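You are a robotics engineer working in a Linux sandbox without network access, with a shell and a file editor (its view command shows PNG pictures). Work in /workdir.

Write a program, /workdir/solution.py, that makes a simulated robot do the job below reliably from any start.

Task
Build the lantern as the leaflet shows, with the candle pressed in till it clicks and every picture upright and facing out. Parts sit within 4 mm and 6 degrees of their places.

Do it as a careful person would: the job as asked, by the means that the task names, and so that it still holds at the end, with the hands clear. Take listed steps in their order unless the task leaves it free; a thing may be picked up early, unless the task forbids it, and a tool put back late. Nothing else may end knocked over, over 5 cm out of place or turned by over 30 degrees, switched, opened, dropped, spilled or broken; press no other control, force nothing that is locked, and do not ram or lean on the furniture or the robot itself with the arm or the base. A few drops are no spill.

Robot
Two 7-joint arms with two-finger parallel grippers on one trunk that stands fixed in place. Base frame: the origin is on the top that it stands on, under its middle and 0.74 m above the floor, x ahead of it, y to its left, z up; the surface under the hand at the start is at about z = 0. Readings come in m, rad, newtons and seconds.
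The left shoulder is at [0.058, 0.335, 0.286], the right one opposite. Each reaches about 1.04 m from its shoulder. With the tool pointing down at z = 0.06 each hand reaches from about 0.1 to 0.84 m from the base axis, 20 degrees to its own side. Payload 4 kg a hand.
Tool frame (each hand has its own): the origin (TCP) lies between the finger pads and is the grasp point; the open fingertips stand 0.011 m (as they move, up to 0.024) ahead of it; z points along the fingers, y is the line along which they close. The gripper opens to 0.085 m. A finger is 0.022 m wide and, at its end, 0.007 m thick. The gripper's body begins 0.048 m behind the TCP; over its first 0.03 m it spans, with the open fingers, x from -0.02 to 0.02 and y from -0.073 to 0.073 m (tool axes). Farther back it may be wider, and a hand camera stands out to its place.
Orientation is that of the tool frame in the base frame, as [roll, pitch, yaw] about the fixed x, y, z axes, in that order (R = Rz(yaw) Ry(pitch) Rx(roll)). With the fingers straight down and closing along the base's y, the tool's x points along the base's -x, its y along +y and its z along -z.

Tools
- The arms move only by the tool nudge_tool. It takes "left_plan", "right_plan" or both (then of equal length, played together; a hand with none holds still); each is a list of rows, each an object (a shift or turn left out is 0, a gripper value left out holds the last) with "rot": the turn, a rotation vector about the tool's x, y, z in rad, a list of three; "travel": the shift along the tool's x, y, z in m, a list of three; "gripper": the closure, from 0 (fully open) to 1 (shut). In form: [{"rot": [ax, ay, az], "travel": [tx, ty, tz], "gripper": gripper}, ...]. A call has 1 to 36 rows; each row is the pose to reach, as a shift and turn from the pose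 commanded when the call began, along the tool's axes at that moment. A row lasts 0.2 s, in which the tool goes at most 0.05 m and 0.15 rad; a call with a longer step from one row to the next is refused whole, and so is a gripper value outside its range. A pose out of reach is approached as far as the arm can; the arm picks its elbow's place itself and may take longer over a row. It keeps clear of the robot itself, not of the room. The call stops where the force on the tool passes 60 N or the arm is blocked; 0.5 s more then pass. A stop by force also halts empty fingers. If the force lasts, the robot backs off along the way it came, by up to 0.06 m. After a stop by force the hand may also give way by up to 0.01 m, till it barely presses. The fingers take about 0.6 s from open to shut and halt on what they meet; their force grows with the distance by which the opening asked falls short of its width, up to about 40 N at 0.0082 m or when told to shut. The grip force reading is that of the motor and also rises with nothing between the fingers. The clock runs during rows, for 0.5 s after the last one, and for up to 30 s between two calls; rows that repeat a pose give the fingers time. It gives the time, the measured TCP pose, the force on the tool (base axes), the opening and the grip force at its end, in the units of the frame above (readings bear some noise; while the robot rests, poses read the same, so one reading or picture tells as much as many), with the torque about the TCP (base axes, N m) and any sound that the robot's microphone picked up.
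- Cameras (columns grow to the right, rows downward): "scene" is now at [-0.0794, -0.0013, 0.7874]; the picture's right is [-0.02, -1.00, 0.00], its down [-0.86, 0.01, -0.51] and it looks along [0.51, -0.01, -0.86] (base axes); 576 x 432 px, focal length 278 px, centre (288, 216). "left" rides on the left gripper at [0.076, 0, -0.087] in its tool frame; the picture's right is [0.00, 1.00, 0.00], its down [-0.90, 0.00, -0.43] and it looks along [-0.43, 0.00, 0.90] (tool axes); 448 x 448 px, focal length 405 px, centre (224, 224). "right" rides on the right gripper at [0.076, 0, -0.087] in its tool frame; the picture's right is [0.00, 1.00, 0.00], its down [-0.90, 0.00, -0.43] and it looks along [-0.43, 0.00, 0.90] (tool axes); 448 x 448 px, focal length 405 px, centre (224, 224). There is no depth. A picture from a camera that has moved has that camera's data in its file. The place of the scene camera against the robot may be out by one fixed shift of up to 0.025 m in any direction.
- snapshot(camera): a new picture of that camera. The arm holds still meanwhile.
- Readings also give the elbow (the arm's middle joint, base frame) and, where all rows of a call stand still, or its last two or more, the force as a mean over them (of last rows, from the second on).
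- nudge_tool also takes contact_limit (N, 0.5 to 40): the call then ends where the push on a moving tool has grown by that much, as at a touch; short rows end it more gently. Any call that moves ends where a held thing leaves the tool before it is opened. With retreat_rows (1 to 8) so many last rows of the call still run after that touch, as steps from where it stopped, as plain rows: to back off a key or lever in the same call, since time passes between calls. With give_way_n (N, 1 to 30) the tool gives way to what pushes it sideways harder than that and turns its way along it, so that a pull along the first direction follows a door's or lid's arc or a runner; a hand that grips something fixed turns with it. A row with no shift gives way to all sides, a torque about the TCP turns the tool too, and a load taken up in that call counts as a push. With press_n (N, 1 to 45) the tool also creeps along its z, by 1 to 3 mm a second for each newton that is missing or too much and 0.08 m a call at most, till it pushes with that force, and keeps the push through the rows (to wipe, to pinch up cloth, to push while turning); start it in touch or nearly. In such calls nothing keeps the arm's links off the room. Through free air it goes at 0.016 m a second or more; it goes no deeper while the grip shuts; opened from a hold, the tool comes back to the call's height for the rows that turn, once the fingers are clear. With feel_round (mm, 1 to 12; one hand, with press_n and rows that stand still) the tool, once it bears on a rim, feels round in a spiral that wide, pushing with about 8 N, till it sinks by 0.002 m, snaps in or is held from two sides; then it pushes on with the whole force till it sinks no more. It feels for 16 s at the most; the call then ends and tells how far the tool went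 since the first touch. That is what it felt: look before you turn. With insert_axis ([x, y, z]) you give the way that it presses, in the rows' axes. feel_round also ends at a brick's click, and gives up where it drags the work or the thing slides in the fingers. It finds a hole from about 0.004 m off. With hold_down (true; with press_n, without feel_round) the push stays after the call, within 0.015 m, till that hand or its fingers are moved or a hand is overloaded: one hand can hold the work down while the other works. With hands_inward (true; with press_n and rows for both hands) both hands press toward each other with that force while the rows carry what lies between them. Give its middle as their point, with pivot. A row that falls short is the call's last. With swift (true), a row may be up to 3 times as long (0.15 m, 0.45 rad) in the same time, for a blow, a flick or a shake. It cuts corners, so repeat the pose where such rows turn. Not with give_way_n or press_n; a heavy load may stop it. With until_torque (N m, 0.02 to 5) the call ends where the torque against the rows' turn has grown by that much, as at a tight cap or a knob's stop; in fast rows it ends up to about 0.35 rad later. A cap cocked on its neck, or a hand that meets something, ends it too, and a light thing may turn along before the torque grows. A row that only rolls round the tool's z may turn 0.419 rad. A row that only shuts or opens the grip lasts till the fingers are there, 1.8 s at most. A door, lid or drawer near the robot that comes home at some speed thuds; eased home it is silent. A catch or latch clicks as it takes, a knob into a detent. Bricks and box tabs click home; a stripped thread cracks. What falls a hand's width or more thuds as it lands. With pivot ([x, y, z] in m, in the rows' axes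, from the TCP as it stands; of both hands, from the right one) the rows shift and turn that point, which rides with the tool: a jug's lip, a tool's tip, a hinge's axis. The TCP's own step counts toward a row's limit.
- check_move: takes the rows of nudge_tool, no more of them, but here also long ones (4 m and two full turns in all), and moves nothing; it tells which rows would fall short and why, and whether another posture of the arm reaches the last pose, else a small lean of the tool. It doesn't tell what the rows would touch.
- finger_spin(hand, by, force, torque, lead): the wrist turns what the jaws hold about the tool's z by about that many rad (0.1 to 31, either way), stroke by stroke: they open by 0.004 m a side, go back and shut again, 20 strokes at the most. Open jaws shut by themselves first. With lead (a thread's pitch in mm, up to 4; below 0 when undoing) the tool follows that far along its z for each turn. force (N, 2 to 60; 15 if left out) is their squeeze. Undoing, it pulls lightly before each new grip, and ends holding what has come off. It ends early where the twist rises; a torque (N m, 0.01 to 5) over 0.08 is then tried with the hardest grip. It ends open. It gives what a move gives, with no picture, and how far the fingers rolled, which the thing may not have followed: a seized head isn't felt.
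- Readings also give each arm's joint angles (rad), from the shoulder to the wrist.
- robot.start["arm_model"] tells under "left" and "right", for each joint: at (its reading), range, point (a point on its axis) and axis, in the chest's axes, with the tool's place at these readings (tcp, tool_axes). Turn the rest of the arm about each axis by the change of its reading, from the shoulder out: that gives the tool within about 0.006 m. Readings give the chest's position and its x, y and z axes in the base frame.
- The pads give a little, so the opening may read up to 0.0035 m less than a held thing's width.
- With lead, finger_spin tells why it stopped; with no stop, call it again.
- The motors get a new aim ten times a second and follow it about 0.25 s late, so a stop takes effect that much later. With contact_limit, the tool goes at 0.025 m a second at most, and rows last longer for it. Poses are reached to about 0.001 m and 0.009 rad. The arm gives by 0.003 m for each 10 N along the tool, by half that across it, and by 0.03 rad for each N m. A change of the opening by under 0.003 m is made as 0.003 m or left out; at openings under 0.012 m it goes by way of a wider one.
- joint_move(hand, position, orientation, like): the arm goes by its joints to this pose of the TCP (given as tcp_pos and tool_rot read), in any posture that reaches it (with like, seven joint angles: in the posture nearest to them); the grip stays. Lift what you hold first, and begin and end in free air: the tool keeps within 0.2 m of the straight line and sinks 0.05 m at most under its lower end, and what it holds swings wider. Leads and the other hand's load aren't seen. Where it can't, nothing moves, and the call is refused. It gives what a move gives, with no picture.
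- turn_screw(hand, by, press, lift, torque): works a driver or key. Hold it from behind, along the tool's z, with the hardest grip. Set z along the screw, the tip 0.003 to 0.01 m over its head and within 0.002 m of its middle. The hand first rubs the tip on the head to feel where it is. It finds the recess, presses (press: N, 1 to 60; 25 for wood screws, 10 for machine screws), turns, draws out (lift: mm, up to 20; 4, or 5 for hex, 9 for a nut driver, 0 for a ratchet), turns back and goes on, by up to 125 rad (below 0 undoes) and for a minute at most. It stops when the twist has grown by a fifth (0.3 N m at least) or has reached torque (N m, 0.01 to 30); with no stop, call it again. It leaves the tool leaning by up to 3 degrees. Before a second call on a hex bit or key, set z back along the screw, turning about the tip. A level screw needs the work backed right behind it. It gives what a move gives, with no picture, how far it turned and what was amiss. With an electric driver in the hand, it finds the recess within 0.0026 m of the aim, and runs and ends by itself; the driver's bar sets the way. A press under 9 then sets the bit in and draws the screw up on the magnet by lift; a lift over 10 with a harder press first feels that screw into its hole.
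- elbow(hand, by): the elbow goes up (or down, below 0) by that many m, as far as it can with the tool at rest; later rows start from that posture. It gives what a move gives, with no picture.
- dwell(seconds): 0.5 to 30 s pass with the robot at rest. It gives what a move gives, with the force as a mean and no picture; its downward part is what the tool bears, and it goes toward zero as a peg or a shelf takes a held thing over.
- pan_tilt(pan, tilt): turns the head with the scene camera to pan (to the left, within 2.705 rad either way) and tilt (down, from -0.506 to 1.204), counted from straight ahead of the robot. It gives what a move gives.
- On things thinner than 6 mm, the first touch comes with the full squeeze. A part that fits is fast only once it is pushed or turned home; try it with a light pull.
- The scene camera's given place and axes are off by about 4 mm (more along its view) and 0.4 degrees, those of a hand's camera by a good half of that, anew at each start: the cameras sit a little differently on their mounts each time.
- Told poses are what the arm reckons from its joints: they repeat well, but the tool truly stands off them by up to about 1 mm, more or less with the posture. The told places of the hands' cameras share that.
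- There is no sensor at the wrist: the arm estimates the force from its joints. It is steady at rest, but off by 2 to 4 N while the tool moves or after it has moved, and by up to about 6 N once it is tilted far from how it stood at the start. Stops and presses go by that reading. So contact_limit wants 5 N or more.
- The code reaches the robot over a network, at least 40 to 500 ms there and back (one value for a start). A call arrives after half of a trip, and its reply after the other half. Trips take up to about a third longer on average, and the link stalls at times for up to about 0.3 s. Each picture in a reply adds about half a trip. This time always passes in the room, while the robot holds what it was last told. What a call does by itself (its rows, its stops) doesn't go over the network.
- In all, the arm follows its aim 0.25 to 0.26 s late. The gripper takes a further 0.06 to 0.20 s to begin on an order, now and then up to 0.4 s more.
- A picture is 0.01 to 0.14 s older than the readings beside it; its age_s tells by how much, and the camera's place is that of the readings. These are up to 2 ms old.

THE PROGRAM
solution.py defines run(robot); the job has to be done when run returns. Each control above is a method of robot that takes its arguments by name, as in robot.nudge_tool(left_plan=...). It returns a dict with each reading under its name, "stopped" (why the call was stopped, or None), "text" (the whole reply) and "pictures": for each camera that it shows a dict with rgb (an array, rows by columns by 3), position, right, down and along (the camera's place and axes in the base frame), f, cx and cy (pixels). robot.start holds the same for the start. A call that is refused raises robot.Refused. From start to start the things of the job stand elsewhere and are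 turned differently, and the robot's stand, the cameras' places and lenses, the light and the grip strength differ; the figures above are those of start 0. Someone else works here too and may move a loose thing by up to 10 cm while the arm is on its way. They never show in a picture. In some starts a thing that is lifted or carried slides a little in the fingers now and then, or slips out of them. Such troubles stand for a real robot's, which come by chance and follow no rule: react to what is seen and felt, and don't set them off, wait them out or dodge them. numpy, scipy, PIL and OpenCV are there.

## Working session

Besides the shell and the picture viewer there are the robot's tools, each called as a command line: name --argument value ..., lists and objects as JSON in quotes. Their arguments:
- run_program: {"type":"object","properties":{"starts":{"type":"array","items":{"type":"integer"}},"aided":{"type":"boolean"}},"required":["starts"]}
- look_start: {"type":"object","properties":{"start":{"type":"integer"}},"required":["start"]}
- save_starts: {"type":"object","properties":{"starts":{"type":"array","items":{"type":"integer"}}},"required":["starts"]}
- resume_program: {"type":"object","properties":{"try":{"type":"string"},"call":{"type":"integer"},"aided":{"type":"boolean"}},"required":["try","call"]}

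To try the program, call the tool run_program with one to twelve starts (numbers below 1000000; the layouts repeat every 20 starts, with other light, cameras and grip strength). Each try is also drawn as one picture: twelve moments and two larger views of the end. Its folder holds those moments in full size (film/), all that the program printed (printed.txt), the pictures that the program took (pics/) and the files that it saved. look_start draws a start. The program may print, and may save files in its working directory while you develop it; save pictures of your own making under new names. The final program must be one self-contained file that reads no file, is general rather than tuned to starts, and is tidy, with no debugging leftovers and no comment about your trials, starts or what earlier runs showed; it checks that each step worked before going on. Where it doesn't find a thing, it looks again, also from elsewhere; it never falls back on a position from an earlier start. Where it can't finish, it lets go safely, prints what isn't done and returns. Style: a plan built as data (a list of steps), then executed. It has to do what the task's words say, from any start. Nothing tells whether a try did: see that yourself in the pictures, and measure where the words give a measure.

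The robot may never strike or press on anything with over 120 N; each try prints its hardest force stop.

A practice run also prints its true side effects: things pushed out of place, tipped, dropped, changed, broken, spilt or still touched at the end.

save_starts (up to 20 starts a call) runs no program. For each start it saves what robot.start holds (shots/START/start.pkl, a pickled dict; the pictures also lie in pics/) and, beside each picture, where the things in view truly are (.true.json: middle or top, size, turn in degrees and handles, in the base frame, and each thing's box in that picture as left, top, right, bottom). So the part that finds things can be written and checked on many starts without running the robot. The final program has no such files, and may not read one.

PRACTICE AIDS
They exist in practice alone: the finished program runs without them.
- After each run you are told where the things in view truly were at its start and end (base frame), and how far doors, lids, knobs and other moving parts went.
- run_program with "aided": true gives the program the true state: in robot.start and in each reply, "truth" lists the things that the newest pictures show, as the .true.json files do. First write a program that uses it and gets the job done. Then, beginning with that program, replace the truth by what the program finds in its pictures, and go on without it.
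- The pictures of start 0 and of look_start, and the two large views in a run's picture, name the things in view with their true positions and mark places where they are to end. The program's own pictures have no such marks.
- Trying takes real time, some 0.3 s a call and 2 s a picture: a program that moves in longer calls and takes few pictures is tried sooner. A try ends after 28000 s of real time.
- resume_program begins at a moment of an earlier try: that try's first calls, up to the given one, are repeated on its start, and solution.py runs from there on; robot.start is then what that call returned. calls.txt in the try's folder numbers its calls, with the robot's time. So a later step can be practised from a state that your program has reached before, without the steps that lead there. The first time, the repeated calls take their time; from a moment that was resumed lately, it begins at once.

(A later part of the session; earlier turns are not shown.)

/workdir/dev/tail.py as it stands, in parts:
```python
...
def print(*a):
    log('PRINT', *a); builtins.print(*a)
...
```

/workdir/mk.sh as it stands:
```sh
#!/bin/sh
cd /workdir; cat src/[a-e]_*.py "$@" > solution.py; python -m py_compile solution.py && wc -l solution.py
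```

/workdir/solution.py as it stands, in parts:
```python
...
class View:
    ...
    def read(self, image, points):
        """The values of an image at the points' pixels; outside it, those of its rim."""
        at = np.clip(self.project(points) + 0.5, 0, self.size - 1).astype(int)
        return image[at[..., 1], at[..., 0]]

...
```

```bash
cd /workdir; sed -n 1,390p src/e_job.py
```

```text
# ---------------------------------------------------------------- the job

@dataclass(eq=False)
class Part(Thing):
    """A part of the kit, as far as it is known."""
    kind: Kind = None
    lost: bool = False
    oriented: bool = True       # false for a panel whose picture has not been seen
    tries: tuple = ()           # the arms and tool poses with which it has been reached for
    strokes: tuple = ()         # the ways in which it has been pushed or dragged


@dataclass
class Step:
    """Set a part of a kind into its seat, which is given in the frame of the lantern's base."""
    name: str
    kind: str
    seat: np.ndarray


@dataclass
class Choice:
    """Which arm takes a part by which grip, and the seat turned to suit it; none if it is to be passed on."""
    arm: Arm
    grip: Grip
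    seat: np.ndarray


def corner(x, y):
    return shift(x * HOLE * MM, y * HOLE * MM, 0.008)


def wall(facing):
    return turn(z=facing) @ shift(HOLE * MM, 0, 0.026)


PLAN = [
    Step("candle", "candle", shift(z=0.027)),
    Step("front right post", "post", corner(-1, -1)),
    Step("back right post", "post", corner(1, -1)),
    Step("front left post", "post", corner(-1, 1)),
    Step("back left post", "post", corner(1, 1)),
    Step("back panel", "panel", wall(0)),
    Step("left panel", "panel", wall(PI / 2)),
    Step("right panel", "panel", wall(-PI / 2)),
    Step("front panel", "panel", wall(PI)),
    Step("roof", "roof", shift(z=0.108)),
]

ATTEMPTS = 12
HOVER = 0.028
APPROACH = 0.055
WRIST = np.array([0.0, 0.0, -0.31])
GOOD_FIT, SURE_FIT = 0.4, 0.5
TRIAL_OFFSETS = [(0, 0), (0, 0), (1.5, 0), (-1.5, 0), (0, 1.5), (0, -1.5)]
PASSING_COST = 6

# How a held part may move in the tool frame, and the least shift that the hand's own camera can tell.
IN_FULL_VIEW = (0.0005, 0.0003, 0.002, 0.005, 0.005, 0.01), (0.0, 0.0, 0.0)
EDGE_ON = (0.0002, 0.0003, 0.001, 0.02, 0.002, 0.003), (0.0025, 0.002, 0.006)


def level(T, period):
    """A standing thing's pose, flat on the board and turned as little as its symmetry allows."""
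    return shift(T[0, 3], T[1, 3], BOARD_TOP) @ turn(z=wrap(np.arctan2(T[1, 0], T[0, 0]), period))


def likenesses(kind, standing):
    """Changes of pose that a part's outline hardly shows."""
    about = shift(*kind.shape.middle)
    spins = [turn(z=a) for a in np.arange(4) * PI / 8] if kind.name == "post" else [np.eye(4)]
    tip = {"post": PI, "candle": PI, "panel": PI / 2}.get(kind.name)
    tips = [np.eye(4)] + ([about @ turn(x=tip) @ inv(about)] if tip and not standing else [])
    return [a @ b for a in tips for b in spins]


def refine(kind, guess, views, others, standing):
    """The share of its edges found and the pose of a part, fitted from a guess."""
    tilt = 0.03 if kind.name == "panel" else 0.003
    spread = [0.004, 0.004, 1e-5, tilt, tilt, 0.1] if standing else [0.004] * 3 + [0.1] * 3
    fits = []
    for pose in (guess @ likeness for likeness in likenesses(kind, standing)):
        for reaches in ((6, 4, 3), (3, 2)):
            hiding = others + ([Thing(kind.holder, pose)] if standing and kind.holder else [])
            frame = pose if standing else pose @ shift(*kind.shape.middle)
            move, share = fit([Thing(kind.shape, pose)], views, hiding, frame, spread, reaches)
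            pose = move @ pose
        fits.append((share, pose))
    return max(fits, key=first)


def best_fit(shape, guesses, views, others, spread, reaches):
    """The share of edges found and the pose of the shape's best fit from any of the guessed poses."""
    fits = []
    for guess in guesses:
        thing = Thing(shape, guess)
        move, share = fit([thing], views, others, shift(*thing.middle), spread, reaches)
        fits.append((share, move @ guess))
    return max(fits, key=first)


def polish(kind, pose, views, others):
    """The share of edges found and the pose of a part, after trying nearby and alike poses till none fits better."""
    changes = [shift(*size * way) for size in (0.004, -0.004) for way in np.eye(3)]
    changes += [likeness @ shift(z=z) for likeness in likenesses(kind, False) for z in (0, 0.015, -0.015)]
    share, last = 0.0, -1.0
    while share > last + 0.01:
        last, guesses = share, [pose @ change for change in changes]
        share, pose = best_fit(kind.shape, guesses, views, others, [0.003] * 3 + [0.05] * 3, (6, 4, 3, 2, 2))
    return share, pose


def recognise(kind, views, others, spots, standing, count=1, least=GOOD_FIT):
    """Up to count poses of parts of that kind near the spots, the best fitting first."""
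    def near(T, poses):
        return [P for P in poses if norm(apply(T, kind.shape.middle) - apply(P, kind.shape.middle)) < 0.03]

    tried, fits, poses = [], [], []
    for guess in search(kind, views, others, spots, standing) if views else []:
        rivals, marks = near(guess, tried), apply(guess, kind.shape.skin)
        if (len(tried) < count + 5 and len(rivals) < 4
                and not near(guess, [pose for share, pose in fits if share > (0.6 if standing else 0.8)])
                and all(kind.shape.distance(apply(inv(T), marks)).max() > 0.004 for T in rivals)):
            tried.append(guess)
            fits.append(refine(kind, guess, views, others, standing))
    for share, pose in sorted(fits, key=first, reverse=True):
        if share > least and not near(pose, poses):
            poses.append(pose)
    return poses[:count]


def leaves_room(giving, width, grip, margin):
    """Whether a hand at that pose on a part lets the other come in for a grip, and can then open and go."""
    leaving = [thing for wider, back in ((0, 0), (0.012, 0), (0.012, 0.03))
               for thing in hand(giving @ shift(z=-back), min(width + wider, 0.085))]
    return all(gap(hand(grip.pose @ shift(z=-back), grip.opening), leaving) > margin for back in (0, 0.03, APPROACH))


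class Builder:
    """Knows where everything is, and carries out the steps."""

    def __init__(self, robot):
        self.link = Link(robot)
        self.arms = [Arm(self.link, "right"), Arm(self.link, "left")]
        self.board = self.base = None
        self.fixtures, self.loose, self.built = [], [], []

    # ------------------------------------------------------------ what stands where

    def things(self, *without):
        every = [self.base, *self.built, *self.loose, *self.fixtures]
        return [t for t in every if t and t not in without and not getattr(t, "lost", False)]

    def other(self, arm):
        return self.arms[1 - self.arms.index(arm)]

    def arms_near(self, point):
        """The arms, the one on the point's side first."""
        return sorted(self.arms, key=lambda arm: -arm.side * (point[1] + 0.1))

    def make_way(self, arm):
        """Park the other arm, unless it holds something."""
        if not self.other(arm).held:
            self.other(arm).park()

    def scenery(self, arm, *without):
        """What may hide a part from this arm's camera."""
        return self.things(*without) + self.other(arm).hand

    def obstacles(self, arm, *without):
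        """What this arm has to keep away from, but for the ground."""
        parked = Thing(PARKED_ARM, self.other(arm).home)
        return self.things(*without) + [TRUNK, parked, Thing(LEAFLET_ZONE, self.board.pose)]

    def look_round(self, point, distance, count=3, arm=None):
        """Pictures of a point from several sides, by the given arm or else the better placed one."""
        arms = [arm] if arm else self.arms_near(point)
        options = [(a, a.vantages(point, distance, count, self.obstacles(a))) for a in arms]
        arm, poses = max(options, key=lambda option: len(option[1]))
        self.make_way(arm)
        return arm.look_from(poses)

    def look_at_faces(self, panel):
        """Pictures of both faces of a panel, each from well in front of it, by whichever free hand gets there."""
        likes = [DOWN] + [turn(z=angle) @ turn(y=tilt) @ DOWN for angle in TWELFTHS for tilt in (0.35, 0.7)]
        poses = [T for like in likes for T in viewpoints(panel.middle, 0.27, like) if T[2, :3] @ GAZE < -0.6]
        arms = [arm for arm in self.arms_near(panel.middle) if not arm.held]
        busy = [thing for arm in self.arms if arm.held for thing in arm.hand]
        views = []
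        for normal in (panel.pose[:3, 0], -panel.pose[:3, 0]):
            poses.sort(key=lambda T: abs(0.6 + normal @ T[:3, :3] @ GAZE) + 0.3 * lean(T))
            for T, arm in itertools.product(poses, arms):
                if arm.can_look(T, self.obstacles(arm) + busy):
                    self.make_way(arm)
                    views += arm.look_from([T])
                    break
        return views

    def spots(self, centre, radius, depth=0.0, margin=0.0):
        """Points round a centre that lie over the board, or within a margin of it but short of the leaflet."""
        spots = grid(centre, radius, depth)
        x, y, z = apply(inv(self.board.pose), spots).T
        return spots[(x > -0.14 - margin) & (x < min(0.14 + margin, 0.18)) & (np.abs(y) < 0.37 + margin) & (z > 0)]

    def find_board(self):
        """The kit board and the likely places of the lantern's base, from the head camera."""
        for pan, tilt in ((0.0, 1.05), (0.4, 0.95), (-0.4, 0.95), (0.0, 0.75)):
            self.link.call("pan_tilt", pan=pan, tilt=tilt)
            view = View(self.link.call("snapshot", camera="scene")["pictures"]["scene"])
            green = cv2.morphologyEx(np.uint8(view.colours["green"]), cv2.MORPH_OPEN, np.ones((3, 3)))
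            for outline in cv2.findContours(green, cv2.RETR_EXTERNAL, cv2.CHAIN_APPROX_NONE)[0]:
                rim = np.float32(view.ground(outline[:, 0], BOARD_TOP)[:, :2])
                centre, (length, width), angle = cv2.minAreaRect(rim)
                if abs(min(length, width) - 0.30) < 0.06 and abs(max(length, width) - 0.76) < 0.12:
                    yaw = wrap(np.radians(angle) + PI / 2 * (length > width), PI)
                    self.board = Thing(BOARD, shift(*centre) @ turn(z=yaw))
                    guesses = search(KINDS["base"], [view], [], self.spots(self.board.middle, 0.4), True)
                    return [T[:3, 3] for T in guesses] + [self.board.middle]
        raise Stuck("the kit board is not in sight")

    def find_base(self, guesses):
        """Look at the likely places till the base is there."""
        seen = []
        for guess in guesses:
            if all(norm(guess - place) > 0.06 for place in seen):
                seen.append(guess)
                for view in self.look_round(guess, 0.32, 2, self.arms[0]):
                    for pose in recognise(KINDS["base"], [view], [], self.spots(guess, 0.12), True, 2, 0.3):
                        if shows_holes(pose, view):
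                            return Thing(BASE, level(pose, PI / 2), "brown")
        raise Mishap("the lantern's base is not in sight")

    def calibrate(self, arm):
        """Find how a hand camera sits on its mount, from pictures of the base. Gives those of the kit."""
        near = self.look_round(apply(self.base.pose, np.array([0, 0, 0.026])), 0.24, 4, arm)
        far = self.look_round(apply(self.board.pose, np.array([0, 0.2 * arm.side, 0.03])), 0.45, 3, arm)
        frame = self.base.pose

        def to_camera(x, view):
            return inv(view.told @ twist(x[:6])) @ frame @ twist(x[6:]) @ inv(frame)

        spread = [0.003] * 3 + [0.005] * 3 + [0.01, 0.01, 0.0002, 0.0005, 0.0005, 0.05]
        x, share = adjust([self.base], near + far, [], to_camera, spread, (16, 10, 6, 4, 3, 2, 2))
        if share < 0.6 or len(near) < 3:
            raise Mishap("the base was not where it had been")
        arm.mount, self.base.pose = twist(x[:6]), level(frame @ twist(x[6:]), PI / 2)
        return far

    def find_parts(self, kind, views):
        """Take down the parts of a kind that stand on the board and are not known yet."""
        missing = kind.count - sum(part.kind is kind for part in self.loose)
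        spots = self.spots(self.board.middle, 0.4)
        for pose in recognise(kind, views, self.things(), spots, True, missing, 0.5) if missing else []:
            if Thing(kind.shape, pose).gap(self.things()) > 0:
                self.fixtures += [Thing(kind.holder, level(pose, 2 * PI))] if kind.holder else []
                self.loose.append(Part(kind.shape, pose, kind.colour, kind))
                self.note(self.loose[-1], pose, views)

    def survey(self):
        """Find the board, the base and every part."""
        for arm in self.arms:
            arm.park()
        self.base, self.fixtures, self.loose = None, [], []
        self.base = self.find_base(self.find_board())
        views = [view for arm in self.arms for view in self.calibrate(arm)]
        spread = [0.02, 0.02, 0.0005, 0.001, 0.001, 0.03]
        move, share = fit([self.board], views, [], self.board.pose, spread, (40, 20, 10, 5, 3))
        if share > GOOD_FIT:
            self.board.pose = move @ self.board.pose
        kinds = list(KINDS.values())[1:]
        for y in (None, 0.25, -0.25, 0.0):
            if len(self.loose) < len(PLAN):
                views = views if y is None else self.look_round(apply(self.board.pose, np.array([0, y, 0.03])), 0.4, 4)
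                for kind in kinds:
                    self.find_parts(kind, views)
        for kind in kinds:
            missing = kind.count - sum(part.kind is kind for part in self.loose)
            self.loose += [Part(kind.shape, self.board.pose, kind.colour, kind, lost=True) for _ in range(missing)]
        return True

    def note(self, part, pose, views):
        """Take down a part's pose; for a panel, also which way its picture stands."""
        if part.kind.name == "panel":
            upright = read_picture(pose, views, self.things(part))
            part.oriented = upright is not None
            pose = upright if part.oriented else pose
        if part.kind.name == "candle":
            lying = abs(pose[2, 2]) < 0.95
            pose = pose @ turn(z=np.arctan2(pose[2, 1], pose[2, 0]) if lying else np.arctan2(pose[0, 1], pose[0, 0]))
        part.pose, part.lost = pose, False

    def find_again(self, part):
        """Look for a part round its last known place, then all over the table."""
        sweep = [apply(self.board.pose, np.array([x, y, 0])) for x in (0, -0.15) for y in (0, -0.3, 0.3)]
        for place in [part.middle * [1, 1, 0], *sweep]:
            views = self.look_round(place + [0, 0, 0.02], 0.45)
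            self.follow_base(views)
            others = self.things(part)
            for margin in (0.02, 0.3):
                spots = self.spots(place + [0, 0, 0.079], 0.25, 0.075, margin)
                for guess in recognise(part.kind, views, others, spots, False, 2, 0.3):
                    middle = apply(guess, part.shape.middle)
                    close = self.look_round(middle, 0.28)
                    poses = [guess, *recognise(part.kind, close, others, grid(middle, 0.03, 0.03), False, 1, 0.2)]
                    share, pose = max((polish(part.kind, pose, close, others) for pose in poses), key=first)
                    if share > 0.55 and abs(Thing(part.shape, pose).gap([*others, self.board, GROUND])) < 0.008:
                        return self.note(part, pose, close + views)
        raise Mishap(f"the {part.kind.name} is nowhere in sight")

    def follow_base(self, views, *hiding):
        """Measure the base, with all that is built on it, anew. Tells whether the pictures show it."""
        lantern = [self.base, *self.built]
        others = self.things(*lantern, *hiding) + list(hiding)
        frame = level(self.base.pose, 2 * PI)
        move, share = fit(lantern, views, others, frame, [0.002, 0.002, 0.0003, 0.001, 0.001, 0.015], (8, 5, 3, 2, 2))
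        glimpse = len(views) == 1 and any(thing.shape is ROOF for thing in hiding)
        if share > SURE_FIT and norm((move @ frame - frame)[:3, 3]) > (0.003 if glimpse else 0.0):
            self.move_lantern(level(move @ frame, 2 * PI))
        return share > SURE_FIT

    def find_lantern(self, arm):
        """Look for the base with this arm, when it is no longer where it stood."""
        old = self.base.pose
        others = self.things(self.base, *self.built)
        for place in (self.base.middle, *(apply(self.board.pose, np.array([0, y, 0.02])) for y in (-0.2, 0.2))):
            self.other(arm).park()
            views = self.look_round(place, 0.42, 3, arm)
            for pose in recognise(KINDS["base"], views, others, self.spots(place, 0.2), True, 2, 0.3):
                self.move_lantern(old @ level(inv(old) @ pose, PI / 2) @ shift(z=-BOARD_TOP))
                if self.follow_base(views):
                    return arm.park()
            self.move_lantern(old)
        raise Mishap("the lantern's base is no longer in sight")

    def move_lantern(self, pose):
        move = pose @ inv(self.base.pose)
        for thing in (self.base, *self.built):
            thing.pose = move @ thing.pose

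    # ------------------------------------------------------------ choosing how to take a part

    def is_clear(self, arm, part, tool, opening, margin):
        """Whether the hand has room at a pose; its fingertips may just bear on the ground, if both do alike."""
        (tips, palm), ground, obstacles = hand(tool, opening), [self.board, GROUND], self.obstacles(arm, part)
        return (tips.gap(ground) > (-2.2 if abs(tool[2, 1]) < 0.1 else 0.5) * MM
                and tips.gap(obstacles) > margin and palm.gap(obstacles + ground) > margin)

    def can_take(self, arm, part, grip, tight):
        """Whether an arm can get a grip on a part and lift it, with room to spare unless it may be tight."""
        tool, margin, lift = part.pose @ grip.pose, (0.7 if tight else 4) * MM, 0.22 if tight else 0.28
        way = [tool @ shift(z=-back) for back in (0, 0.015, 0.035, APPROACH, 2 * APPROACH)]
        high = [raised(way[-1], TRAVEL), raised(tool, lift)]
        return (all(self.is_clear(arm, part, T, grip.opening, margin) for T in way + high)
                and self.is_clear(arm, part, tool, grip.width, 0.0)
                and gap(hand(tool, grip.opening), [part]) > 0.5 * MM
                and arm.reaches(tool, way[-1], *high))

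    def seating(self, arm, part, step, grip):
        """The step's seat, turned so that an arm can set the part in from a grip, or None."""
        def cost(seat):
            tool = self.base.pose @ seat @ grip.pose
            return 0.2 * abs(arm.swing(tool)[1]) - 10 * tool[:3, 0] @ (self.base.middle - tool[:3, 3])

        for seat in sorted((step.seat @ turn(z=angle) for angle in part.kind.turns), key=cost):
            tool = self.base.pose @ shift(z=max(0.0, -part.kind.depth)) @ seat @ grip.pose
            if self.is_clear(arm, part, tool, grip.opening, 2.5 * MM) and arm.reaches(tool, raised(tool, TRAVEL)):
                return seat
        return None

    def offers(self, giver, giving, taking):
        """Poses in the air for a part that two tools hold at these poses, so that each leans to its own side."""
        half = np.arccos(np.clip(giving[:3, 2] @ taking[:3, 2], -1, 1)) / 2
        aim = np.array([0, -giver.side * np.sin(half), -np.cos(half)])
        R = Rotation.align_vectors([aim, aim * [1, -1, 1], [0, 0, 1]],
                                   [giving[:3, 2], taking[:3, 2], giving[:3, 0]], [1, 1, 0.01])[0]
        sides = sorted(self.base.middle[1] + np.array([-0.14, 0.14]), key=lambda y: abs(y + 0.07))
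        for point in [(0.38, sides[0], 0.22), (0.40, -0.05, 0.28), (0.42, sides[1], 0.22)]:
            for yaw, pitch in itertools.product((0, 0.35, -0.35), repeat=2):
                yield shift(*point) @ turn(z=yaw) @ turn(y=pitch) @ turn(*R.as_rotvec()) @ shift(*-giving[:3, 3])

    def meeting(self, giver, part, step, giving, width):
        """Where an arm with its tool at that pose on a part can offer it, and how the other takes it; or None."""
        taker = self.other(giver)
        tops = sorted((g for g in part.kind.grips if lean(g.pose) < 0.45), key=lambda g: g.cost + 3 * lean(g.pose))
        free = (grip for grip in tops[:150] if leaves_room(giving, width, grip, 4 * MM))
        for grip in itertools.islice(free, 4):
            seat = self.seating(taker, part, step, grip)
            for pose in self.offers(giver, giving, grip.pose) if seat is not None else ():
```

```bash
cd /workdir; sed -n 391,760p src/e_job.py
```

```text
                if all(arm.reaches(T, T @ shift(z=-0.16), raised(T, TRAVEL))
                       and self.is_clear(arm, part, T, 0.085, 0.02)
                       for arm, T in ((giver, pose @ giving), (taker, pose @ grip.pose))):
                    return pose, Choice(taker, grip, seat)
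        return None

    def choose(self, part, step):
        """The easiest way to take a part, to set it in or to pass it on; or None."""
        options = []
        for arm, grip in itertools.product(self.arms, part.kind.grips):
            tool = part.pose @ grip.pose
            if lean(tool) < 1.1:
                alike = [norm(apply(T, WRIST) - apply(tool, WRIST)) < (0.08 if a is arm else 0.04)
                         and T[:3, 0] @ tool[:3, 0] > 0 for a, T in part.tries]
                cost = (grip.cost + 4 * lean(tool) + 0.1 * abs(arm.swing(tool)[1])
                        - 5 * arm.side * (tool[1, 3] + 0.05) + 3 * sum(alike))
                for tight in (False, True):
                    options.append((cost + 2 * tight + PASSING_COST, arm, grip, tight, False))
                    if part.oriented and lean(grip.pose) < 1.0:
                        options.append((cost + 2 * tight + 4 * lean(grip.pose), arm, grip, tight, True))
        takes = lru_cache(maxsize=None)(lambda arm, grip, tight: self.can_take(arm, part, grip, tight))
        passes = lru_cache(maxsize=None)(lambda arm, grip: self.meeting(arm, part, step, grip.pose, grip.width))
        for _, arm, grip, tight, direct in sorted(options, key=first):
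            if takes(arm, grip, tight):
                seat = self.seating(arm, part, step, grip) if direct else None
                if seat is not None if direct else passes(arm, grip):
                    return Choice(arm, grip, seat)
        return None

    # ------------------------------------------------------------ handling a part

    def take(self, part, arm, grip):
        """Look at a part from close by, and close the fingers on it."""
        giver = self.other(arm)
        self.make_way(arm)
        above = part.pose @ grip.pose @ shift(z=-APPROACH)
        arm.jump(above @ shift(z=-APPROACH))
        arm.set_opening(grip.opening)
        arm.glide(above @ shift(z=-APPROACH))
        arm.glide(above)
        view, spread = arm.look(), [0.0015, 0.0015, 0.0005, 0.005, 0.005, 0.02]
        guesses = [shift(*aside * above[:3, 1]) @ part.pose for aside in (0, 0.003, -0.003)]
        share, pose = max((best_fit(part.shape, guesses, [view], self.scenery(arm, part), spread, reaches)
                           for reaches in ((6, 4, 3, 2), (14, 9, 5, 3, 2))), key=first)
        if share < GOOD_FIT:
            part.lost = not giver.held
            raise Mishap(f"the {part.kind.name} is not where it was")
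        part.pose = pose
        tool = part.pose @ grip.pose
        arm.glide(tool @ shift(z=-0.03))
        arm.feel(0.03 * tool[:3, 2], 10)
        if norm(arm.tool[:3, 3] - tool[:3, 3]) < 0.004:
            arm.set_opening(grip.squeeze)
        if not grip.holds(arm.opening):
            arm.set_opening(grip.opening)
            arm.glide(arm.aim @ shift(z=-APPROACH))
            part.lost = not giver.held
            raise Mishap(f"the fingers missed the {part.kind.name}")
        off = inv(arm.tool) @ tool
        arm.grasp = shift(off[0, 3], 0, off[2, 3]) @ turn(y=rotvec(off)[1]) @ inv(grip.pose)
        arm.held, arm.grip = part, grip
        arm.pickup = arm.aim if part.pose[2, 2] > 0.99 and not giver.held else None

    def measure_grasp(self, arm, view):
        """Measure how the held part sits in the fingers, where it may have slid."""
        part, tool = arm.held, arm.tool
        spread, doubt = EDGE_ON if part.kind.name == "panel" else IN_FULL_VIEW
        others, results = self.scenery(arm, part), []
        for slide in np.array([0, 3, 6, 9, 12, 16, 20, 24, -3, -6, -10]) * MM:
            guess = Thing(part.shape, shift(z=-slide) @ tool @ arm.grasp)
            move, share = fit([guess], [view], others, tool, spread, (5, 3, 2))
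            results.append((share - abs(slide), inv(tool) @ move @ guess.pose))
        share, grasp = max(results, key=first)
        if share > 0.3 and (np.abs(grasp - arm.grasp)[:3, 3] > doubt).any():
            part.pose, arm.grasp = tool @ grasp, grasp

    def draw_out(self, arm):
        """Lift the part just taken out of whatever it stands in."""
        axis = arm.held.pose[:3, 2]
        arm.slide(0.028 * (axis if axis[2] > 0.98 else np.array([0, 0, 1])), step=0.01)

    def carry(self, arm, goal):
        """Bring the held part over a tool pose, no higher than it takes to clear everything."""
        part = arm.held
        obstacles = self.obstacles(arm, part) + [self.board]
        for height in np.arange(goal[2, 3], 0.32, 0.01):
            start, end = raised(arm.aim, height), raised(goal, height)
            way = [start, *arm.route(start, end, 0.02)]
            if all(gap([Thing(part.shape, T @ arm.grasp), *hand(T, arm.opening)], obstacles) > HOVER - 0.002
                   for T in way) and arm.reaches(*way):
                arm.glide(start)
                self.measure_grasp(arm, arm.look())
                return arm.glide(end)
        return arm.jump(goal)

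    def pass_over(self, part, step, giver):
        """Hold the part out, and let the other hand look at it and take it by its top."""
        taker = self.other(giver)
        for _ in range(3):
            taker.park()
            meeting = self.meeting(giver, part, step, inv(giver.grasp), giver.opening)
            if not meeting:
                break
            pose, choice = meeting
            giver.jump(pose @ inv(giver.grasp))
            giver.glide(pose @ inv(giver.grasp))
            self.inspect_offer(giver, pose @ choice.grip.pose)
            if (part.oriented and norm(rotvec(inv(pose) @ part.pose)) < 0.3
                    and self.can_take(taker, part, choice.grip, True)
                    and leaves_room(inv(giver.grasp), giver.opening, choice.grip, 0.5 * MM)):
                self.take(part, taker, choice.grip)
                giver.held = None
                giver.set_opening(giver.opening + 0.012)
                giver.glide(giver.aim @ shift(z=-0.12))
                giver.park()
                return choice
        raise Mishap(f"the hands could not pass the {part.kind.name} over")

    def inspect_offer(self, giver, like):
        """Measure how a held part sits in the fingers, with the other hand's camera pointing like that."""
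        part, taker = giver.held, self.other(giver)
        views = taker.look_from(taker.vantages(part.middle, 0.25, 4, self.obstacles(taker) + giver.hand, like))
        share, seen = polish(part.kind, part.pose, views, giver.hand)
        if share < 0.55:
            for pose in recognise(part.kind, views, giver.hand, grid(part.middle, 0.04, 0.04), False, 1, share):
                share, seen = polish(part.kind, pose, views, giver.hand)
        if share < GOOD_FIT:
            raise Mishap(f"the {part.kind.name} could not be made out in the {giver.name} hand")
        if part.kind.name == "panel" and not (part.oriented and norm(rotvec(inv(seen) @ part.pose)) < 0.5):
            upright = read_picture(seen, views + self.look_at_faces(Thing(PANEL, seen)), giver.hand)
            part.oriented = upright is not None
            seen = upright if part.oriented else seen
        part.pose, giver.grasp = seen, inv(giver.tool) @ seen

    def strokes(self, part):
        """Untried ways to get a part into the open with shut fingertips: tool pose, way and whether they press."""
        def room(way):
            gaps = np.array([Thing(part.shape, shift(*s * way) @ part.pose).gap(others) for s in (0.2, 0.4, 0.7, 1)])
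            return np.minimum(gaps, 5 * gaps).clip(max=0.03).sum()

        others = self.obstacles(self.arms_near(part.middle)[0], part)
        skin = apply(part.pose, part.shape.skin)
        flat = part.kind.name == "panel" and abs(part.pose[2, 0]) > 0.97
        ways = sorted((0.06 * turn(z=angle)[:3, 0] for angle in TWELFTHS), key=room, reverse=True)
        for way, press in itertools.product(ways[:8], (flat, not flat)):
            if any(press == pressed and norm(way - went) < 0.035 for went, pressed in part.strokes[-3:]):
                continue
            if press:
                spots = [(part.middle + point) / 2 for point in (part.middle, *skin[::len(skin) // 5])]
            else:
                ahead, aside = (skin - part.middle) @ way, np.cross(skin - part.middle, way)[:, 2]
                rears = [skin[np.argmin(ahead + 2 * np.abs(aside - lane * norm(way)))] for lane in (0, 0.012, -0.012)]
                spots = [(x, y, max(z - lower, skin[:, 2].min() + MM))
                         for x, y, z in rears for lower in (0.015, 0.009, 0.004)]
            back, margin = (shift(z=0.002), 0.0) if press else (shift(*-way / 20), 0.002)
            for spot, tilt, angle in itertools.product(spots, (0, 0.35), TWELFTHS):
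                tool = shift(*spot) @ turn(z=angle) @ DOWN @ turn(y=tilt) @ shift(z=-fingertip(0))
                while gap([fingers(shift(z=z) @ tool, 0) for z in (0, 0.02)], [part]) < margin:
                    tool = back @ tool
                yield tool, way, press

    def dislodge(self, part):
        """Push or drag a part that no hand can get at into the open."""
        for tool, way, press in self.strokes(part):
            poses = [shift(*s * way) @ T for T in (tool, raised(tool, TRAVEL)) for s in (0, 0.5, 1)]
            poses.append(shift(z=0.04) @ tool)
            for arm in self.arms_near(part.middle):
                if all(self.is_clear(arm, part, T, 0, 2 * MM) for T in poses) and arm.reaches(*poses):
                    part.strokes += ((way, press),)
                    self.make_way(arm)
                    return arm.stroke(tool, way, press)

    def fetch(self, part, step):
        """Get a part into a hand, in a grip from which it can be set in."""
        if not part.oriented and abs(part.pose[2, 0]) < 0.9:
            self.note(part, part.pose, self.look_at_faces(part))
        choice = self.choose(part, step)
        if not choice:
            part.lost = True
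            self.dislodge(part)
            raise Mishap(f"no hand could get at the {part.kind.name}")
        part.tries += ((choice.arm, part.pose @ choice.grip.pose),)
        self.take(part, choice.arm, choice.grip)
        self.draw_out(choice.arm)
        return self.pass_over(part, step, choice.arm) if choice.seat is None else choice

    def take_aim(self, arm):
        """Measure the held part and the base in one picture."""
        view = arm.look()
        self.measure_grasp(arm, view)
        return self.follow_base([view], arm.held)

    def set_in(self, part, arm, seat):
        """Carry the held part to its seat and push it in."""
        kind, self.link.clicked = part.kind, False

        def hovering():
            return self.base.pose @ shift(z=kind.lead + HOVER) @ seat @ inv(arm.grasp)

        def height():
            return (part.pose - self.base.pose @ seat)[2, 3]

        self.carry(arm, hovering())
        if not self.take_aim(arm):
            arm.park()
            self.find_lantern(self.other(arm))
            self.carry(arm, hovering())
            self.take_aim(arm)
        for offset in TRIAL_OFFSETS:
            arm.glide(hovering(), step=0.02)
            self.take_aim(arm)
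            arm.glide(shift(*np.multiply(offset, MM), -0.004) @ hovering())
            arm.feel([0, 0, -height() - kind.depth], kind.push)
            if height() > max(0.0, -kind.depth) + 0.002:
                self.measure_grasp(arm, arm.look())
            if height() < 0.45 * kind.lead or (kind.name == "candle" and self.link.clicked):
                return
            arm.slide([0, 0, kind.lead + HOVER - height()], step=0.01)
        raise Mishap(f"the {kind.name} would not go in")

    def let_go(self, arm):
        """Open the fingers and lift them clear."""
        arm.held = None
        arm.set_opening(arm.opening + 0.014)
        arm.slide([0, 0, 0.03], step=0.01)
        arm.slide([0, 0, 0.07])

    def height_over_seat(self, part, seat, views):
        """How high the pictures show a part over its seat, or None if they don't show it there."""
        self.follow_base(views, part)
        frame, results = self.base.pose @ seat, []
        play = 0.002 if part.kind.name == "roof" else 0.0004
        for height in np.arange(0, min(part.kind.lead + 0.002, 0.04), 0.003):
            guess = Thing(part.shape, shift(z=height) @ frame)
            move, share = fit([guess], views, self.things(part), guess.pose, [play, play, 0.002, 0.01, 0.01, 0.02])
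            results.append((share - min(15 * height, 0.1), move @ guess.pose))
        share, pose = max(results, key=first)
        off = inv(frame) @ pose
        return off[2, 3] if share > GOOD_FIT and norm(off[:2, 3]) < 0.003 and norm(rotvec(off)) < 0.05 else None

    def is_framed(self, part, seat, views):
        """Whether a panel shows its picture upright to the outside, between posts that stand straight."""
        pose = self.base.pose @ seat
        seen = read_picture(pose, views, self.things(part), 0.42)
        others = self.things(part) + [Thing(PANEL, pose)]
        for post in [t for t in self.built if t.shape is POST and norm((t.pose - pose)[:2, 3]) < 0.05]:
            move, share = fit([post], views, [t for t in others if t is not post], post.pose,
                              [0.0005] * 3 + [0.03] * 3, (10, 7, 5, 3, 2))
            if share < 0.5 or norm(rotvec(move)[:2]) > 0.045:
                return False
        return seen is not None and np.allclose(seen, pose)

    def press(self, part, seat):
        """Press a part home with the fingertips."""
        opening = 0.016 if part.kind.name == "candle" else 0.0
        crown = self.base.pose @ seat @ shift(z=part.kind.crown + fingertip(opening))
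        for arm, angle in itertools.product(self.arms, QUARTERS):
            tool = crown @ turn(z=angle) @ DOWN
            if arm.reaches(tool, raised(tool, TRAVEL)) and self.is_clear(arm, part, tool, opening, 2 * MM):
                self.other(arm).park()
                arm.jump(tool)
                arm.set_opening(opening)
                arm.glide(shift(z=0.05) @ tool)
                arm.feel([0, 0, -0.065], part.kind.push + 8)
                return arm.rise()

    def sits(self, part, seat, views):
        """Whether the pictures show a part home in its seat; the candle must have clicked."""
        height = self.height_over_seat(part, seat, views)
        return (height is not None and height < 0.002
                and (part.kind.name != "candle" or self.link.clicked)
                and (part.kind.name != "panel" or self.is_framed(part, seat, views)))

    def secure(self, part, seat):
        """Look at a seat from all round and, if the part stands high in it, press it home. Tells whether it sits."""
        middle = apply(self.base.pose @ seat, part.shape.middle)
        views = self.look_round(middle, 0.3, 4)
        if self.sits(part, seat, views):
            return True
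        height = self.height_over_seat(part, seat, views)
        if height is None or (height < 0.002 and part.kind.name != "candle"):
            return False
        self.press(part, seat)
        return self.sits(part, seat, self.look_round(middle, 0.3, 4))

    def put_down(self, arm):
        """Return the held part to where it stood, or else lay it on a free part of the board."""
        part, others = arm.held, self.obstacles(arm, arm.held)
        tool = turn(z=heading(arm.aim)) @ DOWN
        height = BOARD_TOP - apply(tool @ arm.grasp, part.shape.skin)[:, 2].min()
        places = [shift(x, y, height) @ tool for x, y, _ in self.spots(self.board.middle, 0.4)[::37]]
        places.sort(key=lambda T: -Thing(part.shape, T @ arm.grasp).gap(others))
        for place in [arm.pickup] * (arm.pickup is not None) + places:
            if arm.reaches(place, raised(place, TRAVEL)):
                arm.jump(place)
                arm.glide(shift(z=0.1) @ place)
                arm.feel([0, 0, -0.1], 8)
                part.lost = True
                return self.let_go(arm)

    def clear_hands(self):
        """Put down whatever is held, and lift both hands."""
        for arm in sorted(self.arms, key=lambda a: a.held is not None):
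            try:
                if arm.held:
                    self.other(arm).park()
                    self.put_down(arm)
                arm.rise()
            except Mishap as mishap:
                print(f"While clearing the hands, {mishap}.")

    # ------------------------------------------------------------ the steps

    def place(self, part, step):
        """One go at a step. Tells whether the part sits."""
        if any(arm.held for arm in self.arms):
            raise Mishap("a hand is not free")
        if part.lost and part.tries and norm((part.pose - self.base.pose @ step.seat)[:2, 3]) < 0.02:
            if self.secure(part, step.seat):
                return True
        if part.lost:
            self.find_again(part)
        choice = self.fetch(part, step)
        arm = choice.arm
        self.set_in(part, arm, choice.seat)
        self.let_go(arm)
        aside = shift(*0.07 * (self.base.pose @ step.seat)[:3, 0] * (part.kind.name == "panel")) @ arm.aim
        if arm.reaches(aside):
            arm.glide(aside)
        part.lost = True
        return self.sits(part, choice.seat, [arm.look()]) or self.secure(part, choice.seat)

    def perform(self, step):
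        part = min((p for p in self.loose if p.kind.name == step.kind),
                   key=lambda p: (p.lost, norm(p.middle - self.base.middle)))
        if self.persist(step.name, lambda: self.place(part, step)):
            self.loose.remove(part)
            self.built.append(Thing(part.shape, self.base.pose @ step.seat, part.colour))

    def persist(self, name, action):
        """Repeat an action till it works, clearing up after each mishap."""
        for _ in range(ATTEMPTS):
            try:
                if action():
                    return True
                print(f"{name}: it does not sit as it should.")
            except Mishap as mishap:
                print(f"{name}: {mishap}.")
            self.clear_hands()
        raise Stuck(f"{name} failed {ATTEMPTS} times")


def run(robot):
    builder, undone = Builder(robot), list(PLAN)
    try:
        builder.persist("survey", builder.survey)
        while undone:
            builder.perform(undone[0])
            undone.pop(0)
    except Stuck as reason:
        print(f"Stopped: {reason}. Not done: {', '.join(step.name for step in undone)}.")
        builder.clear_hands()
    else:
        print("The lantern is built.")
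    for arm in builder.arms:
        try:
            if not arm.held:
                arm.park()
        except Mishap as mishap:
            print(f"While parking, {mishap}.")
```

```bash
cd /workdir; ./mk.sh; awk 'length>120 {print FILENAME": "FNR": "length}' src/*.py; python -m pyflakes solution.py 2>&1 | head; cat dev/ed.py; cat dev/plan.py; python - <<'E'
import ast,re,collections
src=open('/workdir/solution.py').read()
t=ast.parse(src)
names=[]
for n in ast.walk(t):
    if isinstance(n,(ast.FunctionDef,ast.ClassDef)): names.append(n.name)
for n in t.body:
    if isinstance(n,ast.Assign):
        for x in ast.walk(n.targets[0]):
            if isinstance(x,ast.Name): names.append(x.id)
for nm in names:
    c=len(re.findall(r'\b'+nm+r'\b',src))
    if c<2: print('unused',nm)
for f in ast.walk(t):
    if isinstance(f,ast.FunctionDef):
        used={x.id for x in ast.walk(f) if isinstance(x,ast.Name) and isinstance(x.ctx,ast.Load)}
        for a in f.args.args+f.args.kwonlyargs:
            if a.arg not in used: print('unused arg',f.name,a.arg)
        stored={x.id for x in ast.walk(f) if isinstance(x,ast.Name) and isinstance(x.ctx,ast.Store)}
        for s in stored-used-{'_'}: print('unused var',f.name,s)
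E
```

```text
1565 solution.py
src/c_vision.py: 108: 123
python3.13: No module named pyflakes
A, M, V, R, J, T = 'src/a_geom.py', 'src/b_models.py', 'src/c_vision.py', 'src/d_arm.py', 'src/e_job.py', 'dev/tail.py'
def sub(f, a, b):
    s = open(f).read(); assert s.count(a) == 1, (s.count(a), a); open(f, 'w').write(s.replace(a, b))
def swap(f, start, end, new):
    """replace from start (inclusive) up to end (exclusive)"""
    s = open(f).read(); assert s.count(start) == 1, (s.count(start), start); i = s.index(start); j = s.index(end, i + 1) if end else len(s)
    open(f, 'w').write(s[:i] + new + s[j:])
import glob, pickle, time
for f in sorted(glob.glob('/workdir/src/[a-e]_*.py')): exec(compile(open(f).read(), f, 'exec'))
from types import SimpleNamespace as NS
np.set_printoptions(precision=3, suppress=True, linewidth=200)
def builder(s, bx, by):
    b = Builder(NS(start=pickle.load(open(f'/workdir/shots/{s}/start.pkl', 'rb'))))
    b.board = Thing(BOARD, shift(bx, by)); b.base = Thing(BASE, shift(bx - 0.01, by, 0.008), 'brown')
    def add(name, x, y, T=np.eye(4)):
        k = KINDS[name]; p = shift(bx + x * MM, by + y * MM, 0.008)
        b.loose.append(Part(k.shape, p @ T, k.colour, k))
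        if k.holder: b.fixtures.append(Thing(k.holder, p))
    add('roof', 70, 160); add('candle', -85, 140)
    for x in (-70, 50):
        for y in (265, 340): add('post', x, y)
    for x in (-80, 50):
        for y in (-160, -285): add('panel', x, y, turn(z=PI) @ turn(y=-0.035))
    return b
if __name__ == '__main__':
  for s, bx, by in ((0, .345, -.04), (1, .345, .01), (3, .345, -.14), (6, .345, -.09), (5, .295, -.04)):
    b = builder(s, bx, by); t = time.time(); out = []
    for step in PLAN:
        part = min((p for p in b.loose if p.kind.name == step.kind), key=lambda p: (p.lost, norm(p.middle - b.base.middle)))
        c = b.choose(part, step)
        out.append(f"{step.kind[:3]}({part.pose[0,3]:.2f},{part.pose[1,3]:.2f}) " + (f"{c.arm.name[0]} {lean(part.pose @ c.grip.pose):.2f} {heading(part.pose @ c.grip.pose):.1f}>{heading(b.base.pose @ c.seat @ c.grip.pose):.1f}" if c and c.seat is not None else 'PASS' if c else 'NONE'))
        b.loose.remove(part); b.built.append(Thing(part.shape, b.base.pose @ step.seat, part.colour))
    print(bx, by, round(time.time() - t), ' | '.join(out))
unused arg draw_out self
unused arg let_go self
```

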